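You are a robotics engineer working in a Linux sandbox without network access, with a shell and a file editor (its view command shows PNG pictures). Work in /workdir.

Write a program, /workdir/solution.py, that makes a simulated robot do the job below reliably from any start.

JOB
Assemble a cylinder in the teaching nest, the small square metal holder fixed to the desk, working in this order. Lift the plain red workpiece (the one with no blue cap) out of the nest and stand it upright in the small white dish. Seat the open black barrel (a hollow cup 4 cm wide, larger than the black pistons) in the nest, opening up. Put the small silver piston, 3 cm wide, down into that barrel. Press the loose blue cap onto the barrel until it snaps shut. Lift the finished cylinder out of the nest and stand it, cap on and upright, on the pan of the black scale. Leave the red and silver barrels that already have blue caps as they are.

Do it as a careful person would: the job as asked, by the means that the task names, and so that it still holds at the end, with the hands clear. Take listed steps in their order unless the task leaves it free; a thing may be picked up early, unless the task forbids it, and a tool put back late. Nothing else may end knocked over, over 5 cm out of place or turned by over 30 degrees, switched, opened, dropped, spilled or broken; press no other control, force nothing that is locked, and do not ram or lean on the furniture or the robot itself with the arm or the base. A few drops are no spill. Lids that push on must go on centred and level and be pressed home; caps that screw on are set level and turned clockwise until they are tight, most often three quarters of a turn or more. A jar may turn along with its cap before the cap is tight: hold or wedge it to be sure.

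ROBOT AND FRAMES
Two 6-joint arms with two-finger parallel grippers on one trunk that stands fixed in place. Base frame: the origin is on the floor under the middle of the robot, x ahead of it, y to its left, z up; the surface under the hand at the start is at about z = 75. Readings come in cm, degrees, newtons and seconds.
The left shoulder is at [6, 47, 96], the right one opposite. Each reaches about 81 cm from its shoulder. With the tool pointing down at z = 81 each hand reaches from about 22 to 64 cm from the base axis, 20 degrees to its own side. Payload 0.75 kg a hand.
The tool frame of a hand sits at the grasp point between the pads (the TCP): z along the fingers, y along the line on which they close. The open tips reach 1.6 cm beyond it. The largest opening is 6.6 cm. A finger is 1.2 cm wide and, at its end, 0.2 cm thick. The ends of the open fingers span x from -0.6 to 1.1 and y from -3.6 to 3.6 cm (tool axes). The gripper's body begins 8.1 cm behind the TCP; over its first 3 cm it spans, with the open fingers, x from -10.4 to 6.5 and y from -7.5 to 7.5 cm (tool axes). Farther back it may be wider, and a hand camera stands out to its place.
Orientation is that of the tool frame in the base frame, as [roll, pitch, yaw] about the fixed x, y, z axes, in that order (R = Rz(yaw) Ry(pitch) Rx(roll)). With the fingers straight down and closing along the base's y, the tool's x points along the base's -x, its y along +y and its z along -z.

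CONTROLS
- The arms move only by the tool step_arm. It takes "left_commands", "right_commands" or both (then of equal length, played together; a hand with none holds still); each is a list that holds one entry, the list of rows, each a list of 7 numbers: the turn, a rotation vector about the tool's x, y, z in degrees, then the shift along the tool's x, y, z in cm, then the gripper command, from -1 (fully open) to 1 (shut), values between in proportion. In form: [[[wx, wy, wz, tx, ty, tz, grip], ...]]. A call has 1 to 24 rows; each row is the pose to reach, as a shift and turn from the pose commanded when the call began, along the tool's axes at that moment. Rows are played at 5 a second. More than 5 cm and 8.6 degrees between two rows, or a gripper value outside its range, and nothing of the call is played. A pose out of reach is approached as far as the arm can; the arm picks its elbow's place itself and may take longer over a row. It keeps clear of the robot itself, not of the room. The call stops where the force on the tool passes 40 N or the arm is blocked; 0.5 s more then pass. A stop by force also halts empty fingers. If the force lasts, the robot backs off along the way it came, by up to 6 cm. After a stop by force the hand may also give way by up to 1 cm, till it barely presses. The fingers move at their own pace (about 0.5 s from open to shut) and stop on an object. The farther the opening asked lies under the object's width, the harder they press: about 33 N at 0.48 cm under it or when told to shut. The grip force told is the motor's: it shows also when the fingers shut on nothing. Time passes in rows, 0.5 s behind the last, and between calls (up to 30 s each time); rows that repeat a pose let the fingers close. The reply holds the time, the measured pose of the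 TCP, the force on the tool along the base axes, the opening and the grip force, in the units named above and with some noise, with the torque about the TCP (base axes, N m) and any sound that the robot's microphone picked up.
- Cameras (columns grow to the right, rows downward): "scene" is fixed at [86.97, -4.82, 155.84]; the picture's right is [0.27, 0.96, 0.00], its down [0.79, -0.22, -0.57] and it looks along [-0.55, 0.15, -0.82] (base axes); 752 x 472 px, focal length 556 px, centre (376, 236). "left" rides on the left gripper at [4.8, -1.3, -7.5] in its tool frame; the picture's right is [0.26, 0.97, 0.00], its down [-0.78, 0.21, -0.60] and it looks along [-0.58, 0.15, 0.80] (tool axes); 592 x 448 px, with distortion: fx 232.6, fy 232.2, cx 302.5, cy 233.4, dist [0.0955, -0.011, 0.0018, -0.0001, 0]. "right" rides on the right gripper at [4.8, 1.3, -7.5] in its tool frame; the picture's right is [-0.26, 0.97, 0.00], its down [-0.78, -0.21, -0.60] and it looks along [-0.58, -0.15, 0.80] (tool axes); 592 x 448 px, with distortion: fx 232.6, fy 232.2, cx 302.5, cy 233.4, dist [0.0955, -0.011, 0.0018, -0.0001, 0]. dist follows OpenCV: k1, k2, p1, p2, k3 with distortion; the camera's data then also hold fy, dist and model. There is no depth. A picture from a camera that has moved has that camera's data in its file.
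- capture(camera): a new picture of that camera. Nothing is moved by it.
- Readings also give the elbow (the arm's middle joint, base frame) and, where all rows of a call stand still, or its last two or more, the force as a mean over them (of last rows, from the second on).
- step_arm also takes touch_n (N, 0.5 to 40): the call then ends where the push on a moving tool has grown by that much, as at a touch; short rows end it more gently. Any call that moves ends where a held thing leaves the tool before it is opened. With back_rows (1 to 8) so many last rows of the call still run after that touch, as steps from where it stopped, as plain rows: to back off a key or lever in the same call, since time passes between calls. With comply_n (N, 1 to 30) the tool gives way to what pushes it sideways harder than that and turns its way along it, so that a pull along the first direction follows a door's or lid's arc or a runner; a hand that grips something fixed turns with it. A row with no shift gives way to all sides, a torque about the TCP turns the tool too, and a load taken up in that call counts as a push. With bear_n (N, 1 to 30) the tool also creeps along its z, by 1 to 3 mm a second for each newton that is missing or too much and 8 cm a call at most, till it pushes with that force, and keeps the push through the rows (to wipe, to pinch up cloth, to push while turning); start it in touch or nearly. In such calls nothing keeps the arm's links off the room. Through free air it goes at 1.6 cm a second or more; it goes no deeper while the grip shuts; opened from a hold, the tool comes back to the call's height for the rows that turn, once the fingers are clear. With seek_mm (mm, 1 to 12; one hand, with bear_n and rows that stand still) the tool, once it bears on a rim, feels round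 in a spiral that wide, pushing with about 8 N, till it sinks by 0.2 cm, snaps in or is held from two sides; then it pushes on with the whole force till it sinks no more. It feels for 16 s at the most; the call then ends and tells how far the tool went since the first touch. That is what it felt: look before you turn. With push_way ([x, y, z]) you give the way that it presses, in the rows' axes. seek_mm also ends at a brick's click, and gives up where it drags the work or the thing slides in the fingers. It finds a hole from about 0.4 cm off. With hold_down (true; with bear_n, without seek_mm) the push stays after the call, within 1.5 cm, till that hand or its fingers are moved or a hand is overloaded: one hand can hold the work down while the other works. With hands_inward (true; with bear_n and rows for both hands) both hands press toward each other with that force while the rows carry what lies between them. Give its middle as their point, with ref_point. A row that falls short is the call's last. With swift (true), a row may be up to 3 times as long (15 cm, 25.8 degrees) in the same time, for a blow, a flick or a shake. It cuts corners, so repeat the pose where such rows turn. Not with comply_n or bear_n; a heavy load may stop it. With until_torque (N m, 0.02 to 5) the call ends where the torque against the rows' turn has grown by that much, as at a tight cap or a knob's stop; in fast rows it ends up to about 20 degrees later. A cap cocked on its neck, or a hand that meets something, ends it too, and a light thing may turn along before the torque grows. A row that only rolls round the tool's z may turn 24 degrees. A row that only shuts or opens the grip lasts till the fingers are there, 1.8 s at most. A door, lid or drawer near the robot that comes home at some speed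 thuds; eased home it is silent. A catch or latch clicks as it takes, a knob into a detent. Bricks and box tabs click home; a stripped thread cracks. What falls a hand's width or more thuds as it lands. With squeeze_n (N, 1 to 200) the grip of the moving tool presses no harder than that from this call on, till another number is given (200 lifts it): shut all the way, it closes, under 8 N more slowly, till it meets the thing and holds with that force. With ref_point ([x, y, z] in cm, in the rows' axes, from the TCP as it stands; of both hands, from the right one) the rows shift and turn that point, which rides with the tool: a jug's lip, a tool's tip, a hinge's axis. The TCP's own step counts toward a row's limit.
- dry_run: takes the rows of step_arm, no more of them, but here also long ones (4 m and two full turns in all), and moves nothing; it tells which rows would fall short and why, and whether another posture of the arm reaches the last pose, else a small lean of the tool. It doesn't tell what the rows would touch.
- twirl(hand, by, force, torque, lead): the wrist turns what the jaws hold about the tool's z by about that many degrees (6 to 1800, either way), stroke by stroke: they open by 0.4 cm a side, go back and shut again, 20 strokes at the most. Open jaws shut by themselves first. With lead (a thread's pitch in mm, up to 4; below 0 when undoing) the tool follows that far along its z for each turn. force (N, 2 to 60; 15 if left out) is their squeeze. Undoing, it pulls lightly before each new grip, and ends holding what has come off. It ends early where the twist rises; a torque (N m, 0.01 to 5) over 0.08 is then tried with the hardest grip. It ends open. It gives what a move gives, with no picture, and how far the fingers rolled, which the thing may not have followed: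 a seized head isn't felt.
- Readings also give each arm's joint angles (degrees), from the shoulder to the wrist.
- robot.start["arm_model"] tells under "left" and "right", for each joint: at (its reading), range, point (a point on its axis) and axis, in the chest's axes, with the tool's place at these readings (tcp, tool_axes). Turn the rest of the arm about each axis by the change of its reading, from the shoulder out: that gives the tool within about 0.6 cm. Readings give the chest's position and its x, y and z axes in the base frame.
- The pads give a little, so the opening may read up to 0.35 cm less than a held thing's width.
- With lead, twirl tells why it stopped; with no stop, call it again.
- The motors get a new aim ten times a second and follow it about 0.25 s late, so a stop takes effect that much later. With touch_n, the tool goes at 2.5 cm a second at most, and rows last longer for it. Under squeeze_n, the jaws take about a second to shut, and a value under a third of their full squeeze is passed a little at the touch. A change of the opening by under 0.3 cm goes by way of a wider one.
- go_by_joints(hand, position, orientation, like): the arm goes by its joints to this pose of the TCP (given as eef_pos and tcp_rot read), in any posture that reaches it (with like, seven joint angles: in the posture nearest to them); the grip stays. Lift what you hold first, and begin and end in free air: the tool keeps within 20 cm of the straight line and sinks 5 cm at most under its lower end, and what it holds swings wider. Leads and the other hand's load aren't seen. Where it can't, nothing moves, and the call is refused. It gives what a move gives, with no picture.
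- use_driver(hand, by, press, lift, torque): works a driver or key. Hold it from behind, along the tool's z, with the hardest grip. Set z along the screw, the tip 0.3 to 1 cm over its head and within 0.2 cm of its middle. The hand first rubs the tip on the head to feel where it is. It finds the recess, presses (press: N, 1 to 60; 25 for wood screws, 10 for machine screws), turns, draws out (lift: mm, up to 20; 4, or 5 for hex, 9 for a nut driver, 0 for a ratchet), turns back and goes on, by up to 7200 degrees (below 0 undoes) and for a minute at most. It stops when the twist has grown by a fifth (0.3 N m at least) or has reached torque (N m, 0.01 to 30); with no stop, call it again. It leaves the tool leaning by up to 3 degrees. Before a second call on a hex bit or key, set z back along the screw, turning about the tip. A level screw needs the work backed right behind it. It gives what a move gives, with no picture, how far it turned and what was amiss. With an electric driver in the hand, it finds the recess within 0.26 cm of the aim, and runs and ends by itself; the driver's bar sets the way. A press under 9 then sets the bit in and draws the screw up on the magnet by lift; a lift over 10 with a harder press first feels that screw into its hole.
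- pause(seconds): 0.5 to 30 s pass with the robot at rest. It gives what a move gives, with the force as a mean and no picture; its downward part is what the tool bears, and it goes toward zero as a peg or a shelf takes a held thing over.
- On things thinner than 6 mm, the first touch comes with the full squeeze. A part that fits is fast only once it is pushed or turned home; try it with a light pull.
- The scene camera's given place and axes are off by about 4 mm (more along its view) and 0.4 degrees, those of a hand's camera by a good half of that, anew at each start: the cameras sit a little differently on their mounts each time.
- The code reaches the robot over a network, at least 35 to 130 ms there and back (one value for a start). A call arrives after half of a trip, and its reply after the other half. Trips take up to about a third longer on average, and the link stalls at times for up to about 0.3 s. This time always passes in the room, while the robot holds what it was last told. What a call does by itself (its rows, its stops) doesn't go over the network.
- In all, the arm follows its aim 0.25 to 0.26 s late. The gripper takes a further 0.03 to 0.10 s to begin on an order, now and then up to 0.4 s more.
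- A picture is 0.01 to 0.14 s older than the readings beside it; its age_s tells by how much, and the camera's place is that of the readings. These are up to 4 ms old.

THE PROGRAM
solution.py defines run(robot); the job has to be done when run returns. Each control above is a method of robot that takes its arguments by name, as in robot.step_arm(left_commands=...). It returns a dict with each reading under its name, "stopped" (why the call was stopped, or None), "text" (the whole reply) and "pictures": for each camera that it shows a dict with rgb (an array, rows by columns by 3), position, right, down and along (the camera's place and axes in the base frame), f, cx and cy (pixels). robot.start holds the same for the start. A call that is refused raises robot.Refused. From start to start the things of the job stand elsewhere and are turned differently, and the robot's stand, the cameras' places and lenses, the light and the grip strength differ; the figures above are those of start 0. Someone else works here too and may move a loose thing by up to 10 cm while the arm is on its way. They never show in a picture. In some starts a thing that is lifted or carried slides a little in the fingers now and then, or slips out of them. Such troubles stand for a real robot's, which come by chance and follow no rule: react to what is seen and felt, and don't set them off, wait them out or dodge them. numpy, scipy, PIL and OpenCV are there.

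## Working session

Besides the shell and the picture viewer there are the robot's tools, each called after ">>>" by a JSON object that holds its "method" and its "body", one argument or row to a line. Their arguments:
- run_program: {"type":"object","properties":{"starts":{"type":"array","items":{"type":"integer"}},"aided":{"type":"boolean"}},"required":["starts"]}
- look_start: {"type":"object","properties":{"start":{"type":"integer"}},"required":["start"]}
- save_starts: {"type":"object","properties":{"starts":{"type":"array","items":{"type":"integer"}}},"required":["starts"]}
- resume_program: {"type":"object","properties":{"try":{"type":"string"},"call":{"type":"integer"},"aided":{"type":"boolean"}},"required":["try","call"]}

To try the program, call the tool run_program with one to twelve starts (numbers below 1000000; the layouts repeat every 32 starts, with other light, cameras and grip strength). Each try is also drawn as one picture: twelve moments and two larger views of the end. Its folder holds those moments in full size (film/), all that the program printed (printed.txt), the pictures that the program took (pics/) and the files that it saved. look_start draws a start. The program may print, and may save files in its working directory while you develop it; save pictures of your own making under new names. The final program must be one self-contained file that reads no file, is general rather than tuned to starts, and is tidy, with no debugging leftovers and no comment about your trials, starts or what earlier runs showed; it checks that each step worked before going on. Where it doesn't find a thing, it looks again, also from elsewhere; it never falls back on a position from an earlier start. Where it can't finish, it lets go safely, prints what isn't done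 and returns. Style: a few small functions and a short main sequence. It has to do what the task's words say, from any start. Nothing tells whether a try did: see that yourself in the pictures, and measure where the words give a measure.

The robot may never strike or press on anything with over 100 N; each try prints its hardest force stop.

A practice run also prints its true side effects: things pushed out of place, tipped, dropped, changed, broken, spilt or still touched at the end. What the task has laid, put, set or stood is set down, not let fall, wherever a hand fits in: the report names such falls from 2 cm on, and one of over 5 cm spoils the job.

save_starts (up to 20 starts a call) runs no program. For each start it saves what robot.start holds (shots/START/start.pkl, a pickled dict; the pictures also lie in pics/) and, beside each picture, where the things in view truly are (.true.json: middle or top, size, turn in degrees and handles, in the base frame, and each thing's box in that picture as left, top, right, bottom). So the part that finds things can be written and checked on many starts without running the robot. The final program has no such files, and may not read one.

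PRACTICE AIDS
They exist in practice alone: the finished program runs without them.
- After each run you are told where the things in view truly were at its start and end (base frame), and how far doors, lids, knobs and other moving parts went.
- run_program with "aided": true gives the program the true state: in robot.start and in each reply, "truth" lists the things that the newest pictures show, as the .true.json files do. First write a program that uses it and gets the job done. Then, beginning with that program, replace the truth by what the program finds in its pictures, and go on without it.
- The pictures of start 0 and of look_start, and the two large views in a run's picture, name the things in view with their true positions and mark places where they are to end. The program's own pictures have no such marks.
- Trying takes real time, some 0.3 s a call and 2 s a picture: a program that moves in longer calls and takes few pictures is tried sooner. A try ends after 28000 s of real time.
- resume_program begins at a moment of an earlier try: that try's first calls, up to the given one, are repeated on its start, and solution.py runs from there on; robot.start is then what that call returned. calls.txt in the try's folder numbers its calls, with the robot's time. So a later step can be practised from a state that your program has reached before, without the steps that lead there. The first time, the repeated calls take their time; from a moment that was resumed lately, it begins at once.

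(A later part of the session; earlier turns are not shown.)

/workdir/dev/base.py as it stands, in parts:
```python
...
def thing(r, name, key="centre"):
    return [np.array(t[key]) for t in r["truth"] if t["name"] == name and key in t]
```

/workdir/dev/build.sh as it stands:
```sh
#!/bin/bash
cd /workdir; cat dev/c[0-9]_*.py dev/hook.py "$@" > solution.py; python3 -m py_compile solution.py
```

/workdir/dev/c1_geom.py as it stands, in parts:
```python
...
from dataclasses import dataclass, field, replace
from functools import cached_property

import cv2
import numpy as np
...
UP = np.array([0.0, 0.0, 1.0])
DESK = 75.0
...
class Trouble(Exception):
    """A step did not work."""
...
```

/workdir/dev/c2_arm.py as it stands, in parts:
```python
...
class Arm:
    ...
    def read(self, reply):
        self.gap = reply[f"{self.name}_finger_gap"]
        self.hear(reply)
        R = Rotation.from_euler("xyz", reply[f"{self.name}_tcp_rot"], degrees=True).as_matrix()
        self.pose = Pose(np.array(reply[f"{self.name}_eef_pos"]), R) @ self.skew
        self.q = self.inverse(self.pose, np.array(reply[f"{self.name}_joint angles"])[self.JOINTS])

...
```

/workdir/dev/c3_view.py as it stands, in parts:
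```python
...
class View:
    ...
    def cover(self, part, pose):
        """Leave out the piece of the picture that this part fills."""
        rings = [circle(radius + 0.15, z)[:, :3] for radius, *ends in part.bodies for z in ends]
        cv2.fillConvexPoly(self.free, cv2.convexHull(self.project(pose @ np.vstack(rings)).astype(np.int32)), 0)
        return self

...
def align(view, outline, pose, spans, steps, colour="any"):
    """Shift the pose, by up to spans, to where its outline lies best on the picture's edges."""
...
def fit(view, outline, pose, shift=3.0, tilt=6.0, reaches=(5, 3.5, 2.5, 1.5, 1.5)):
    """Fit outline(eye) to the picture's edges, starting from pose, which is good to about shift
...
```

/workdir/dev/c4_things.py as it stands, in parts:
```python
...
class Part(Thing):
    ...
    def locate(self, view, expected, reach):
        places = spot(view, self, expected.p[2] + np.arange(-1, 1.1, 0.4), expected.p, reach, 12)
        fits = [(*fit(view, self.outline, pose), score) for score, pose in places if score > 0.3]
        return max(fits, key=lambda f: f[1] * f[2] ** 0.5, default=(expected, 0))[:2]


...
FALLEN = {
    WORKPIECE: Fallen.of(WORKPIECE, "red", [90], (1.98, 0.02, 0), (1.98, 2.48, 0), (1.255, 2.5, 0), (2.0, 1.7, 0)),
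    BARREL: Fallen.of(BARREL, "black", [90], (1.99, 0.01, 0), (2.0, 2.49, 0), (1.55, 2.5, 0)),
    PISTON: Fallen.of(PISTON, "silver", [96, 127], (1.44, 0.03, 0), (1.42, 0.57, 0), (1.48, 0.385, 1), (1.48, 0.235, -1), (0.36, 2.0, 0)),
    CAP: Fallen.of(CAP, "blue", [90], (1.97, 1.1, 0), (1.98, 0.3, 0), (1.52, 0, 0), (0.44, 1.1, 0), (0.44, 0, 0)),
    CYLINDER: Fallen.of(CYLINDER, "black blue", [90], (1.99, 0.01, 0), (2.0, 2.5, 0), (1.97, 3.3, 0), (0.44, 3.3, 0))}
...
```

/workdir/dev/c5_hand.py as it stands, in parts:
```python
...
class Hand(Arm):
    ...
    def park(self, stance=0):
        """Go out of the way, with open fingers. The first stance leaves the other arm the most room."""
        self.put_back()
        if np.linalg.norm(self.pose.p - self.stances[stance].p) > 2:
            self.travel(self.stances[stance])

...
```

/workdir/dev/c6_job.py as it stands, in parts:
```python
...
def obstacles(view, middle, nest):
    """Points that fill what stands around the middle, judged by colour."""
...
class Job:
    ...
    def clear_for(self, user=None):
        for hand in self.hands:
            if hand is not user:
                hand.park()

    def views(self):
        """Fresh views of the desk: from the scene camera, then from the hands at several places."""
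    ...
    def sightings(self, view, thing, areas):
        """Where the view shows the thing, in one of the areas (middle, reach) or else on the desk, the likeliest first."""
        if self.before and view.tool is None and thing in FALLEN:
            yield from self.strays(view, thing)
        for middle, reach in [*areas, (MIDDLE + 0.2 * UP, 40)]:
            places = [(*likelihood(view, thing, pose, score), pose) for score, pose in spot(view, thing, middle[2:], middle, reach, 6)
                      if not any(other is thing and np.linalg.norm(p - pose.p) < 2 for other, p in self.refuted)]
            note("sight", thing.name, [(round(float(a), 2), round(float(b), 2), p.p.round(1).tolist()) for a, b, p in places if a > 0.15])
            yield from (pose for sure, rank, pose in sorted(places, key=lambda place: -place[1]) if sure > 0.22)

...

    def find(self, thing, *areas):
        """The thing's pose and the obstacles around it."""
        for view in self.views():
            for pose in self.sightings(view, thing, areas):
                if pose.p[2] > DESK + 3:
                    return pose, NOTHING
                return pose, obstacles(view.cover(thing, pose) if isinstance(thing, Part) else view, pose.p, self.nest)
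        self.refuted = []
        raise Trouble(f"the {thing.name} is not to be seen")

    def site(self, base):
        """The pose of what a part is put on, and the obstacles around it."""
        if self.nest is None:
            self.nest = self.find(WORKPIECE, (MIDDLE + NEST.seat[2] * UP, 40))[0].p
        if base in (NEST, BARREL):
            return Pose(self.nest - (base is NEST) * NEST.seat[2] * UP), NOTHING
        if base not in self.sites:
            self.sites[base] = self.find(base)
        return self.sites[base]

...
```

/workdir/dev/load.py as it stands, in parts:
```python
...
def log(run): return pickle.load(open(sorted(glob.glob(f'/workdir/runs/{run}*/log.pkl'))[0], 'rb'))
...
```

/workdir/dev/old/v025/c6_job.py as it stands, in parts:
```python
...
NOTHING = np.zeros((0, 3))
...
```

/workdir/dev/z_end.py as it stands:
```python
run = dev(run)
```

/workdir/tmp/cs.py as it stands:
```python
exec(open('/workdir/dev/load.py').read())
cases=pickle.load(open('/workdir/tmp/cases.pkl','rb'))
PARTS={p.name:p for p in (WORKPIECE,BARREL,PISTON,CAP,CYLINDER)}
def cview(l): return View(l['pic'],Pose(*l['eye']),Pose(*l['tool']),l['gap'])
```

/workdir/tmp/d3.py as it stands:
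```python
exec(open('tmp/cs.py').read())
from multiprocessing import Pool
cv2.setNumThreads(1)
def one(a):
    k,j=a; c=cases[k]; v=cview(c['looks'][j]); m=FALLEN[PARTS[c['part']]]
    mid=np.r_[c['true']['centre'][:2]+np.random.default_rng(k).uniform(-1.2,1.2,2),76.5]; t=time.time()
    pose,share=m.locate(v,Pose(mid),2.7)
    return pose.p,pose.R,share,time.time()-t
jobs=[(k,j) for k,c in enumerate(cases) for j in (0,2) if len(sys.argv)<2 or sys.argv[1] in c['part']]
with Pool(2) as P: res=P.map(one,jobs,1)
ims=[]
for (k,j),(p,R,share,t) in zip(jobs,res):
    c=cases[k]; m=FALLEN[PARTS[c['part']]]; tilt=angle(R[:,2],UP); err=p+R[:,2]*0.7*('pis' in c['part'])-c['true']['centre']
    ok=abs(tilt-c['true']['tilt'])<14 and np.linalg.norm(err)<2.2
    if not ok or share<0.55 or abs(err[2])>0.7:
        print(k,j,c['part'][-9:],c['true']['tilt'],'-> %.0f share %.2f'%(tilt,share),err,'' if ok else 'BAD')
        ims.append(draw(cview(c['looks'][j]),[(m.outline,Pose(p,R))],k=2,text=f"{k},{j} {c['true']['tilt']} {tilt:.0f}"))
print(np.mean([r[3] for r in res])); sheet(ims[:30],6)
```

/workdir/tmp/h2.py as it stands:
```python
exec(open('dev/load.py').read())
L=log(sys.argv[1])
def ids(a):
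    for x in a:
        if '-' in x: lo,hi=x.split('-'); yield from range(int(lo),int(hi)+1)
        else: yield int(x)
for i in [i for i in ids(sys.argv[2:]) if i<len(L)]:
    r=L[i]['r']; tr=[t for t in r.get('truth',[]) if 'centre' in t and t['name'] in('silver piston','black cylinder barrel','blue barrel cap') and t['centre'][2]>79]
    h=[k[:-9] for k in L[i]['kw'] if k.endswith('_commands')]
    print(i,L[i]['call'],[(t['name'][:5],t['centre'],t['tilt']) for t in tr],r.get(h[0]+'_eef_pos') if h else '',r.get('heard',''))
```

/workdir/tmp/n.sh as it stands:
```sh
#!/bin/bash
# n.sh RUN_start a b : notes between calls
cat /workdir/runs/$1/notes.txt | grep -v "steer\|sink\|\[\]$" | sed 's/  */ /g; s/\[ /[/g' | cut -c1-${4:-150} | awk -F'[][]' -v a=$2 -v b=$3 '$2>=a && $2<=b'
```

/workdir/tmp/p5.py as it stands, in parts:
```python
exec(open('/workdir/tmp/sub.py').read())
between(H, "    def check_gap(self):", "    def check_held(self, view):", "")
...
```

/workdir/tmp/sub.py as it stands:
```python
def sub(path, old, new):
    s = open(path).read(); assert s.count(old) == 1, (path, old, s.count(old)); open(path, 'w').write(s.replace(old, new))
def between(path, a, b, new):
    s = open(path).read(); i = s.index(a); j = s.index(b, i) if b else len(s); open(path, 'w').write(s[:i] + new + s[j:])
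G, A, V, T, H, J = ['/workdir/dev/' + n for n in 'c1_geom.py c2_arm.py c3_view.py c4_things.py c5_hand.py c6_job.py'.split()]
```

```bash
cd /workdir && tmp/n.sh 031_start96 120 600 190 | grep -v " follow \| plan " | head -100; cat /tmp/bash_jobs.1000/0e593fdcd547/stdout | tail -3
```

```text
[120] right measure loose blue cap [65.23 -13.67 75.19] [0.01 -2.11] 0.89
[129] grasp [0.09 -0.02 0.07]
[133] right held [1.08 0. 1.84] [-0.72 -0.01 -0.7 ] 0.95 3.81
[135] right held [1.08 0. 1.84] [-0.72 -0.01 -0.7 ] 0.92 3.81
[135] right measure black barrel [48.74 2.65 78.42] [0.22 2.89] 0.61
[137] right held [1.08 0. 1.84] [-0.72 -0.01 -0.7 ] 0.93 3.81
[139] right held [1.08 0. 1.85] [-0.72 -0.01 -0.7 ] 0.94 3.81
[152] press 8 [-0.07 -0.19 -0.24] ['snap']
[157] right measure finished cylinder [49.1 3.4 78.59] [0.13 -0.43] 0.77
[157] inspect finished cylinder [0.33 0.28 0.12]
[161] sight scale [(0.93, 0.93, [57.2, 23.1, 75.2])]
[162] sight finished cylinder [(0.57, 0.57, [48.7, 4.2, 78.8])]
[164] left measure finished cylinder [48.88 4.37 78.93] [-0.84 -0.75] 0.81
[170] grasp [-0.06 0.06 -0.09]
[182] TROUBLE the cap had to be pressed on again
[186] VIEW [('red workpiece', [39.0, 10.8, 76.6], 0), ('black cylinder', [48.6, 3.8, 80.0], 0), ('blue barrel ca', [48.6, 3.8, 81.5], 0)]
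[186] sight finished cylinder [(0.6, 0.6, [48.7, 4.1, 78.8])]
[188] left measure finished cylinder [48.78 4.19 78.88] [-0.42 -0.76] 0.78
[194] grasp [-0.01 -0.04 0. ]
[198] left held [0.99 -0.03 2.97] [-0.37 0.01 -0.93] 0.87 3.91
[198] DROP 4 18
[200] TROUBLE the finished cylinder is not in the fingers
[204] left measure finished cylinder [57.25 23.06 77. ] [0. 0.] 0
[206] left measure finished cylinder [57.25 23.06 77. ] [0. 0.] 0
[206] TROUBLE the finished cylinder is not at [57.2 23.1 77. ]
[209] VIEW [('red workpiece', [39.0, 10.8, 76.6], 0), ('black cylinder', [53.6, 9.6, 77.0], 91)]
[212] stray finished cylinder [57. 7.5 76.3] [54.19 9.62 77.05] 91.63 0.61
[212] righting finished cylinder left 9.15 endwise False residual 56.77 spot [34. -10.5 77. ] [32.17 53.11 61.28 22.27 50.53 -56.77]
[214] left measure finished cylinder [54.13 9.25 77.2 ] [12.29 -55.96] 0.69
[221] grasp [-0.12 0.4 0.33]
[225] left held [0.38 0.02 1.39] [-0.91 0.02 0.41] 0.64 3.84
[230] lay [0.1 0.21 0.73] 56.45 77.59
[233] TROUBLE the finished cylinder had toppled
[238] left measure finished cylinder [57.25 23.06 77. ] [0. 0.] 0
[240] left measure finished cylinder [57.25 23.06 77. ] [0. 0.] 0
[240] TROUBLE the finished cylinder is not at [57.2 23.1 77. ]
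[243] VIEW [('red workpiece', [39.0, 10.8, 76.6], 0), ('black cylinder', [33.4, -8.8, 76.2], 0), ('silver piston', [33.4, -8.8, 76.4], 0)]
[246] stray finished cylinder [57.25 7.25 76.3 ] [57.69 7.56 74.72] 0.91 0.64
[251] stray finished cylinder [34.25 -8. 76.3 ] [34.21 -9.22 75.92] 160.18 0.94
[251] righting finished cylinder right 12.73 endwise False residual 78.47 spot [33.5 -24.5 77. ] [36.67 54.67 71.04 40.39 82.99 -146.31]
[254] right measure finished cylinder [33.19 -8.82 76.73] [-3.6 1.5] 0.73
[256] right measure finished cylinder [33.03 -8.74 76.97] [-3.7 1.33] 0.77
[256] TROUBLE the finished cylinder is not at [34.2 -9.2 75.9]
[262] left measure finished cylinder [57.25 23.06 77. ] [0. 0.] 0
[264] left measure finished cylinder [57.25 23.06 77. ] [0. 0.] 0
[264] TROUBLE the finished cylinder is not at [57.2 23.1 77. ]
[267] VIEW [('red workpiece', [39.0, 10.8, 76.6], 0), ('black cylinder', [33.4, -8.8, 76.2], 0), ('silver piston', [33.4, -8.8, 76.4], 0)]
[270] stray finished cylinder [57.25 7.25 76.3 ] [57.71 7.55 74.72] 0.98 0.64
[275] stray finished cylinder [34.25 -8. 76.3 ] [34.94 -8.28 75.02] 52.65 0.39
[278] VIEW [('red workpiece', [39.0, 10.8, 76.6], 0), ('black cylinder', [33.4, -8.8, 76.2], 0), ('silver piston', [33.4, -8.8, 76.4], 0), ('blue barrel ca', [57.1, 7.0, 75.5], 0)]
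[281] stray finished cylinder [57.25 7.25 76.3 ] [57.7 7.55 74.7 ] 0.86 0.67
[283] stray finished cylinder [34.25 -7.75 76.3 ] [33.62 -8.57 75.59] 178.13 0.83
[283] righting finished cylinder right 11.67 endwise False residual 83.15 spot [33.5 -26. 77. ] [36.05 38.96 111.88 88.54 45.25 -139.86]
[288] right measure finished cylinder [33.85 -8.11 76.71] [-1.04 3.66] 0.74
[291] right measure finished cylinder [34.08 -8.17 76.49] [56.35 -10.26] 0.44
[291] TROUBLE the finished cylinder is not at [33.8 -8.1 76.7]
[298] left measure finished cylinder [57.25 23.06 77. ] [0. 0.] 0
[300] left measure finished cylinder [57.25 23.06 77. ] [0. 0.] 0
[300] TROUBLE the finished cylinder is not at [57.2 23.1 77. ]
[303] VIEW [('red workpiece', [39.0, 10.8, 76.6], 0), ('black cylinder', [33.4, -8.8, 76.2], 0), ('silver piston', [33.4, -8.8, 76.4], 0)]
[306] stray finished cylinder [57.25 7.25 76.3 ] [57.72 7.56 74.7 ] 0.84 0.65
[308] stray finished cylinder [34.25 -8. 76.3 ] [33.61 -8.55 75.58] 178.35 0.83
[308] righting finished cylinder right 11.9 endwise False residual 84.29 spot [33.5 -25. 77. ] [61.51 33.8 126.46 -149.27 33.55 167.24]
[314] right measure finished cylinder [35.23 -8.92 76.78] [3.49 2.19] 0.74
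[317] right measure finished cylinder [35.12 -8.73 76.39] [3.33 2.08] 0.73
[322] grasp [-0.02 -0.07 0.82]
[326] right held [0.67 -0.02 1.32] [0.76 0.01 0.65] 0.59 3.84
[332] lay [-0.14 -0.21 0.33] 89.1 76.97
[335] TROUBLE the finished cylinder had toppled
[341] left measure finished cylinder [57.25 23.06 77. ] [0. 0.] 0
[343] left measure finished cylinder [57.25 23.06 77. ] [0. 0.] 0
[343] TROUBLE the finished cylinder is not at [57.2 23.1 77. ]
('CYLINDER', 'None') 131 [0.  0.  0.  0.7] 46
('PISTON', 'None') 70 [0.35 0.37 0.59 0.79] 4
('WORKPIECE', 'None') 184 [0.   0.   0.   0.84] 41
```

```bash
cd /workdir && python3 - <<'E'
exec(open('dev/load.py').read())
L=log('031_start96')
for i,e in enumerate(L):
    if e['r'].get('heard'): print(i,e['call'],e['r']['heard'])
E
python3 tmp/h2.py 031_start96 150-200 | cut -c1-220 | grep -v "\[\] *$"
```

```text
152 step_arm snap
172 step_arm pop
174 step_arm snap
199 step_arm pop
150 step_arm [('black', [48.6, 4.0, 80.0], 0), ('silve', [48.7, 4.0, 80.2], 0), ('blue ', [48.6, 4.0, 81.7], 0)] [48.61, 2.84, 83.06] 
151 step_arm [('black', [48.6, 4.0, 80.1], 0), ('silve', [48.6, 4.0, 80.2], 0), ('blue ', [48.7, 4.0, 81.8], 1)] [48.57, 2.85, 83.15] 
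152 step_arm [('black', [48.6, 3.9, 80.0], 0), ('silve', [48.6, 3.9, 80.2], 0), ('blue ', [48.6, 3.9, 81.6], 0)] [48.52, 2.74, 82.91] snap
153 step_arm [('black', [48.6, 3.9, 80.0], 0), ('silve', [48.6, 3.9, 80.2], 0), ('blue ', [48.6, 3.9, 81.6], 0)] [48.51, 2.76, 82.91] 
154 step_arm [('black', [48.6, 3.9, 80.0], 0), ('silve', [48.6, 3.9, 80.2], 0), ('blue ', [48.6, 3.9, 81.6], 0)] [48.49, 2.74, 82.91] 
155 step_arm [('black', [48.6, 3.9, 80.0], 0), ('silve', [48.6, 3.9, 80.2], 0), ('blue ', [48.6, 3.9, 81.6], 0)] [48.51, 2.74, 85.82] 
156 step_arm [('black', [48.6, 3.9, 80.0], 0), ('silve', [48.6, 3.9, 80.2], 0), ('blue ', [48.6, 3.9, 81.6], 0)] [46.89, 1.01, 86.49] 
157 capture [('black', [48.6, 3.9, 80.0], 0), ('silve', [48.6, 3.9, 80.2], 0), ('blue ', [48.6, 3.9, 81.6], 0)]  
158 step_arm [('black', [48.6, 3.9, 80.0], 0), ('silve', [48.6, 3.9, 80.2], 0), ('blue ', [48.6, 3.9, 81.6], 0)] [35.33, -33.77, 97.86] 
159 step_arm [('black', [48.6, 3.9, 80.0], 0), ('silve', [48.6, 3.9, 80.2], 0), ('blue ', [48.6, 3.9, 81.6], 0)] [35.31, -33.78, 97.86] 
160 capture [('black', [48.6, 3.9, 80.0], 0), ('silve', [48.6, 3.9, 80.2], 0), ('blue ', [48.6, 3.9, 81.6], 0)]  
161 capture [('black', [48.6, 3.9, 80.0], 0), ('silve', [48.6, 3.9, 80.2], 0), ('blue ', [48.6, 3.9, 81.6], 0)]  
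162 capture [('black', [48.6, 3.9, 80.0], 0), ('silve', [48.6, 3.9, 80.2], 0), ('blue ', [48.6, 3.9, 81.6], 0)]  
163 step_arm [('black', [48.6, 3.9, 80.0], 0), ('silve', [48.6, 3.9, 80.2], 0), ('blue ', [48.6, 3.9, 81.6], 0)] [47.58, 5.35, 87.09] 
164 capture [('black', [48.6, 3.9, 80.0], 0), ('blue ', [48.6, 3.9, 81.6], 0)]  
165 step_arm [('black', [48.6, 3.9, 80.0], 0), ('blue ', [48.6, 3.9, 81.6], 0)] [48.54, 4.36, 85.02] 
166 capture [('black', [48.6, 3.9, 80.0], 0), ('blue ', [48.6, 3.9, 81.6], 0)]  
167 step_arm [('black', [48.6, 3.9, 80.0], 0), ('blue ', [48.6, 3.9, 81.6], 0)] [48.68, 4.44, 82.95] 
168 capture [('black', [48.6, 3.9, 80.0], 0), ('blue ', [48.6, 3.9, 81.6], 0)]  
169 step_arm [('black', [48.6, 3.9, 80.0], 0), ('blue ', [48.6, 3.9, 81.6], 0)] [48.69, 4.52, 81.93] 
170 capture [('black', [48.6, 3.9, 80.0], 0), ('blue ', [48.6, 3.9, 81.6], 0)]  
171 step_arm [('black', [48.6, 3.9, 80.0], 0), ('blue ', [48.6, 3.9, 81.6], 0)] [48.67, 4.52, 81.93] 
172 step_arm [('black', [48.6, 3.9, 80.1], 0), ('blue ', [48.6, 3.9, 81.6], 0)] [48.65, 4.55, 81.88] pop
173 step_arm [('black', [48.6, 3.9, 80.1], 0), ('blue ', [48.6, 3.9, 81.6], 0)] [48.64, 4.55, 81.88] 
174 step_arm [('black', [48.6, 3.9, 80.0], 0), ('blue ', [48.6, 3.9, 81.5], 0)] [48.66, 4.57, 81.88] snap
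175 step_arm [('black', [48.6, 3.9, 80.0], 0), ('blue ', [48.6, 3.9, 81.5], 0)] [48.57, 4.56, 83.28] 
176 step_arm [('black', [48.6, 3.9, 80.0], 0), ('blue ', [48.6, 3.9, 81.5], 0)] [48.84, 4.47, 83.7] 
177 step_arm [('black', [48.6, 3.9, 80.0], 0), ('blue ', [48.6, 3.9, 81.5], 0)] [48.71, 4.48, 83.64] 
178 step_arm [('black', [48.6, 3.9, 80.0], 0), ('blue ', [48.6, 3.9, 81.5], 0)] [48.72, 4.5, 83.63] 
179 step_arm [('black', [48.7, 3.8, 80.2], 3), ('blue ', [48.7, 3.7, 81.7], 3)] [48.55, 4.33, 83.64] 
180 step_arm [('black', [48.7, 3.8, 80.2], 3), ('blue ', [48.7, 3.7, 81.7], 3)] [48.56, 4.33, 83.64] 
181 step_arm [('black', [48.6, 3.8, 80.0], 0), ('blue ', [48.6, 3.8, 81.5], 0)] [48.58, 4.35, 83.66] 
182 step_arm [('black', [48.6, 3.8, 80.0], 0), ('blue ', [48.6, 3.8, 81.5], 0)] [48.47, 4.35, 86.56] 
183 go_by_joints [('black', [48.6, 3.8, 80.0], 0), ('blue ', [48.6, 3.8, 81.5], 0)]  
184 step_arm [('black', [48.6, 3.8, 80.0], 0), ('blue ', [48.6, 3.8, 81.5], 0)] [35.24, 33.78, 97.87] 
185 step_arm [('black', [48.6, 3.8, 80.0], 0), ('blue ', [48.6, 3.8, 81.5], 0)] [35.22, 33.79, 97.87] 
186 capture [('black', [48.6, 3.8, 80.0], 0), ('blue ', [48.6, 3.8, 81.5], 0)]  
187 step_arm [('black', [48.6, 3.8, 80.0], 0), ('blue ', [48.6, 3.8, 81.5], 0)] [47.73, 5.16, 87.2] 
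188 capture [('black', [48.6, 3.8, 80.0], 0), ('blue ', [48.6, 3.8, 81.5], 0)]  
189 step_arm [('black', [48.6, 3.8, 80.0], 0), ('blue ', [48.6, 3.8, 81.5], 0)] [48.6, 4.17, 85.06] 
190 capture [('black', [48.6, 3.8, 80.0], 0), ('blue ', [48.6, 3.8, 81.5], 0)]  
191 step_arm [('black', [48.6, 3.8, 80.0], 0), ('blue ', [48.6, 3.8, 81.5], 0)] [48.7, 4.2, 83.12] 
192 capture [('black', [48.6, 3.8, 80.0], 0), ('blue ', [48.6, 3.8, 81.5], 0)]  
193 step_arm [('black', [48.6, 3.8, 80.0], 0), ('blue ', [48.6, 3.8, 81.5], 0)] [48.71, 4.3, 82.02] 
194 capture [('black', [48.6, 3.8, 80.0], 0), ('blue ', [48.6, 3.8, 81.5], 0)]  
195 step_arm [('black', [48.6, 3.8, 80.0], 0), ('blue ', [48.6, 3.8, 81.5], 0)] [48.7, 4.32, 81.99] 
196 step_arm [('black', [48.6, 3.8, 80.1], 0), ('blue ', [48.6, 3.8, 81.6], 0)] [48.69, 4.34, 82.02] 
197 step_arm [('black', [48.7, 3.9, 82.9], 0), ('blue ', [48.7, 3.9, 84.4], 0)] [48.72, 4.35, 84.84] 
198 capture [('black', [48.7, 3.9, 82.9], 0), ('blue ', [48.7, 3.9, 84.4], 0)]  
199 step_arm [] [58.41, 22.36, 84.71] pop
```

```bash
cd /workdir && cat /tmp/bash_jobs.1000/0e593fdcd547/stdout | tail -2; cat > tmp/f6.py <<'E'
exec(open('dev/load.py').read())
cases=pickle.load(open('tmp/partcases.pkl','rb')); res=pickle.load(open('tmp/f5.pkl','rb'))
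best=lambda F: max(F,key=lambda f:f[2]*f[3]**.5,default=(np.zeros(3),UP,0,0))
for k,(c,(old,new,_,_)) in enumerate(zip(cases,res)):
    o,n,b=best(old),best(new),best(old+new)
    if abs(o[2]-n[2])>0.06 or np.linalg.norm(o[0]-n[0])>0.3:
        if max(o[2],n[2])>0.42: print(k,c['run'],c['i'],c['part'],c['held'],'old %.2f %.2f new %.2f %.2f both %.2f'%(o[2],o[3],n[2],n[3],b[2]),n[0]-o[0],n[0]-c['exp'])
E
python3 tmp/f6.py
```

```text
('WORKPIECE', 'None') 184 [0.   0.   0.   0.84] 41
[0.49 1.  ]
10 025_start0 144 CAP None old 0.35 0.52 new 0.74 0.46 both 0.74 [-1.42 -1.68  1.06] [ 0.76  0.78 -0.1 ]
14 025_start0 155 CAP None old 0.42 0.48 new 0.75 0.48 both 0.75 [0.1  0.2  0.86] [1.71 1.08 2.18]
18 025_start0 167 CAP None old 0.38 0.51 new 0.82 0.51 both 0.82 [0.2  0.   0.74] [ 2.36 -0.5   2.  ]
26 025_start0 205 CAP None old 0.37 0.43 new 0.49 0.43 both 0.49 [0.16 1.08 0.24] [-1.22  3.68  1.71]
27 025_start0 207 CAP None old 0.40 0.46 new 0.90 0.46 both 0.90 [-0.05  0.5   0.78] [-1.19  3.16  2.69]
71 025_start17 96 BARREL PISTON old 0.42 0.64 new 0.75 0.64 both 0.75 [0.08 0.12 0.63] [ 0.05 -0.29  0.14]
206 027_start0 30 WORKPIECE None old 0.79 0.67 new 0.61 0.67 both 0.79 [-1.    0.14  0.72] [ 3.96 -2.54  0.1 ]
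227 027_start10 101 BARREL None old 0.35 0.70 new 0.43 0.70 both 0.43 [ 0.33  0.3  -0.09] [ 3.24 -4.8  -1.  ]
230 027_start10 129 BARREL None old 0.44 0.57 new 0.40 0.67 both 0.44 [ 1.05  0.2  -1.53] [ 3.98 -5.19 -1.88]
234 027_start10 193 BARREL None old 0.41 0.69 new 0.68 0.65 both 0.68 [-0.28 -0.37  1.2 ] [-0.14 -0.07  0.97]
241 027_start11 34 WORKPIECE None old 0.43 0.56 new 0.78 0.33 both 0.78 [ 0.25 -0.05  1.97] [ 3.41 -7.04  0.87]
265 027_start3 176 BARREL None old 0.42 0.72 new 0.76 0.72 both 0.76 [-1.93 -1.2   3.18] [0.4  0.27 1.27]
267 027_start3 203 BARREL None old 0.46 0.70 new 0.77 0.66 both 0.77 [0.13 0.08 0.57] [ 0.02 -0.15  0.79]
312 027_start7 209 BARREL None old 0.44 0.82 new 0.77 0.79 both 0.77 [-0.06 -0.01  0.12] [0.45 0.36 2.01]
318 027_start9 35 WORKPIECE None old 0.50 0.65 new 0.83 0.65 both 0.83 [ 0.51  0.4  -0.88] [ 6.47 -1.97 -0.45]
398 028_start43 40 WORKPIECE None old 0.87 0.90 new 0.72 0.90 both 0.87 [-0.    0.02 -0.  ] [ 0.25 -0.51  0.27]
466 028_start50 41 WORKPIECE None old 0.80 0.84 new 0.72 0.84 both 0.80 [-0.01  0.06  0.01] [ 0.56 -0.48  0.18]
471 028_start50 104 BARREL PISTON old 0.42 0.69 new 0.86 0.69 both 0.86 [-0.12 -0.1   0.63] [-0.83 -0.03  0.37]
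483 028_start51 95 BARREL PISTON old 0.76 0.72 new 0.85 0.80 both 0.85 [-0.01 -0.11 -0.04] [-0.54 -0.28  0.64]
536 030_start67 97 BARREL None old 0.36 0.60 new 0.77 0.68 both 0.77 [ 0.06  0.01 -0.56] [ 0.11 -0.15  0.83]
595 030_start72 182 CYLINDER None old 0.38 0.43 new 0.85 0.43 both 0.85 [ 0.6  -1.26  0.15] [-1.35 -8.19  0.27]
601 030_start73 49 BARREL None old 0.47 0.50 new 0.87 0.50 both 0.87 [ 0.82  0.95 -0.78] [-0.4   7.24 -0.21]
633 031_start102 103 BARREL PISTON old 0.35 0.71 new 0.77 0.71 both 0.77 [ 0.61  0.71 -0.98] [-0.05 -0.25  0.15]
637 031_start102 144 BARREL PISTON old 0.40 0.71 new 0.78 0.64 both 0.78 [ 0.45  0.72 -0.98] [-0.06 -0.38 -0.03]
638 031_start102 146 BARREL PISTON old 0.34 0.66 new 0.80 0.66 both 0.80 [0.54 0.02 0.17] [-0.09 -0.54 -0.28]
641 031_start102 183 BARREL PISTON old 0.36 0.62 new 0.77 0.68 both 0.77 [-0.07  0.02  0.78] [-0.12 -0.27  0.21]
642 031_start102 185 BARREL PISTON old 0.38 0.68 new 0.83 0.68 both 0.83 [-0.06 -0.02  0.89] [-0.01 -0.6  -0.37]
646 031_start102 226 BARREL PISTON old 0.40 0.65 new 0.79 0.66 both 0.79 [-0.07 -0.03  0.85] [ 0.08 -0.57 -0.36]
662 031_start76 70 WORKPIECE None old 0.84 0.79 new 0.68 0.79 both 0.84 [ 0.   -0.02 -0.11] [-0.26 -0.39 -1.39]
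667 031_start77 87 PISTON None old 0.59 0.55 new 0.77 0.79 both 0.77 [ 0.3   0.86 -0.45] [-2.14  0.23 -1.1 ]
677 031_start77 257 PISTON None old 0.62 0.43 new 0.71 0.43 both 0.71 [-0.1   0.84  0.64] [-1.49 -0.05 -0.33]
704 031_start82 52 WORKPIECE None old 0.94 0.83 new 0.74 0.83 both 0.94 [-0.01  0.04  0.01] [ 0.57 -0.31  0.11]
```

```bash
cd /workdir && rm tmp/partcases.pkl && python3 - <<'E'
exec(open('tmp/sub.py').read())
sub(T,'''        fits = [(*fit(view, self.outline, pose), score) for score, pose in places if score > 0.3]
''','''        fits = [(*fit(view, self.outline, guess), score) for score, pose in places if score > 0.3
                for guess in (pose, align(view, self.outline, pose, (1.2, 1.2, 0.2), (0.12, 0.12, 0.2)))]
''')
sub(J,'''            for hand in self.hands:
                hand.park(stance)
''','''            for hand in sorted(self.hands, key=lambda hand: hand.pose.p[2]):     # the one that has worked goes first
                hand.park(stance)
''')
sub(J,'''        if self.before and view.tool is None and thing in FALLEN:
            yield from self.strays(view, thing)
''','')
between(J,'    def find(self','    def site(self','''    def find(self, thing, *areas):
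        """The thing's pose and the obstacles around it."""
        for count, view in enumerate(self.views()):
            strays = self.strays(view, thing) if self.tries and count == 0 and thing in FALLEN else ()
            for pose in chain(strays, self.sightings(view, thing, areas)):
                if pose.p[2] > DESK + 3:
                    return pose, NOTHING
                return pose, obstacles(view.cover(thing, pose) if isinstance(thing, Part) else view, pose.p, self.nest)
        self.refuted = []
        raise Trouble(f"the {thing.name} is not to be seen")

''')
E
grep -n "before" dev/c6_job.py
```

```text
119:        self.before = None      # the desk as it was when the step began, once a try at it has failed
153:        around = obstacles(self.before, point, self.nest)
159:        for point in changes(self.before, view, model.colour, self.nest):
256:        self.before = self.delivery = None
257:        before = next(self.views())
264:            self.before = before
```

```bash
cd /workdir && python3 - <<'E'
exec(open('tmp/sub.py').read())
sub(J,'''            strays = self.strays(view, thing) if self.tries and count == 0 and thing in FALLEN else ()
''','''            self.before = self.before or view
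            strays = self.strays(view, thing) if count == 0 and thing in FALLEN else ()
''')
sub(J,'''# the desk as it was when the step began, once a try at it has failed''','''# the desk as it was when the step began''')
sub(J,'''        before = next(self.views())
''','')
sub(J,'''            self.before = before
''','')
sub(G,'''from functools import cached_property
''','''from functools import cached_property
from itertools import chain
''')
E
cat dev/e12.py; (time python3 tmp/d3.py) 2>&1 | tail -30
```

```text
# one forced drop in mid-carry; the run ends after that step
TRIES = 6
NAMES = ["red workpiece", "black cylinder barrel", "silver piston", "blue barrel cap"]
_bring, _views = Hand.bring, Job.views
TODO = []; RNG = []
class Dropper:
    def __init__(s, robot, width): s.robot, s.width, s.done = robot, width, False
    def __getattr__(s, name): return getattr(s.robot, name)
    def step_arm(s, **kw):
        if not s.done:
            rows = next(v for k, v in kw.items() if k.endswith("commands"))[0]
            k = int(RNG[0].integers(1, max(2, len(rows) - 7))); s.done = True
            for row in rows[k:k + 4]: row[6] = 1 - 2 * (s.width + 1.0) / OPEN
            note("DROP", k, len(rows))
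        return s.robot.step_arm(**kw)
def bring(self, base, expected, R):
    real = self.robot
    if self.part in TODO:
        TODO.remove(self.part); self.robot = Dropper(real, self.part.width)
    try: return _bring(self, base, expected, R)
    finally: self.robot = real
Hand.bring = bring
def views(self):
    for v in _views(self):
        if self.before: note("VIEW", [(t["name"][:14], t["centre"], t.get("tilt")) for t in self.robot.truth or [] if t["name"] in NAMES and "centre" in t and t["centre"][2] != 77.8])
        yield v
Job.views = views
def main(robot):
    RNG.append(np.random.default_rng(int(robot.start["pictures"]["scene"]["rgb"].sum())))
    k = int(RNG[0].choice(WHICH))
    TODO.append(STEPS[k][1]); del STEPS[k + 1:]
    print("dropping", TODO[0].name)
    _run(robot)
_run = run
run = dev(main)
Still running in the background as job /tmp/bash_jobs.1000/31279a151b56 (pid 10217).
```

```bash
cd /workdir && dev/build.sh dev/z_end.py
```

```text
(no output)
```

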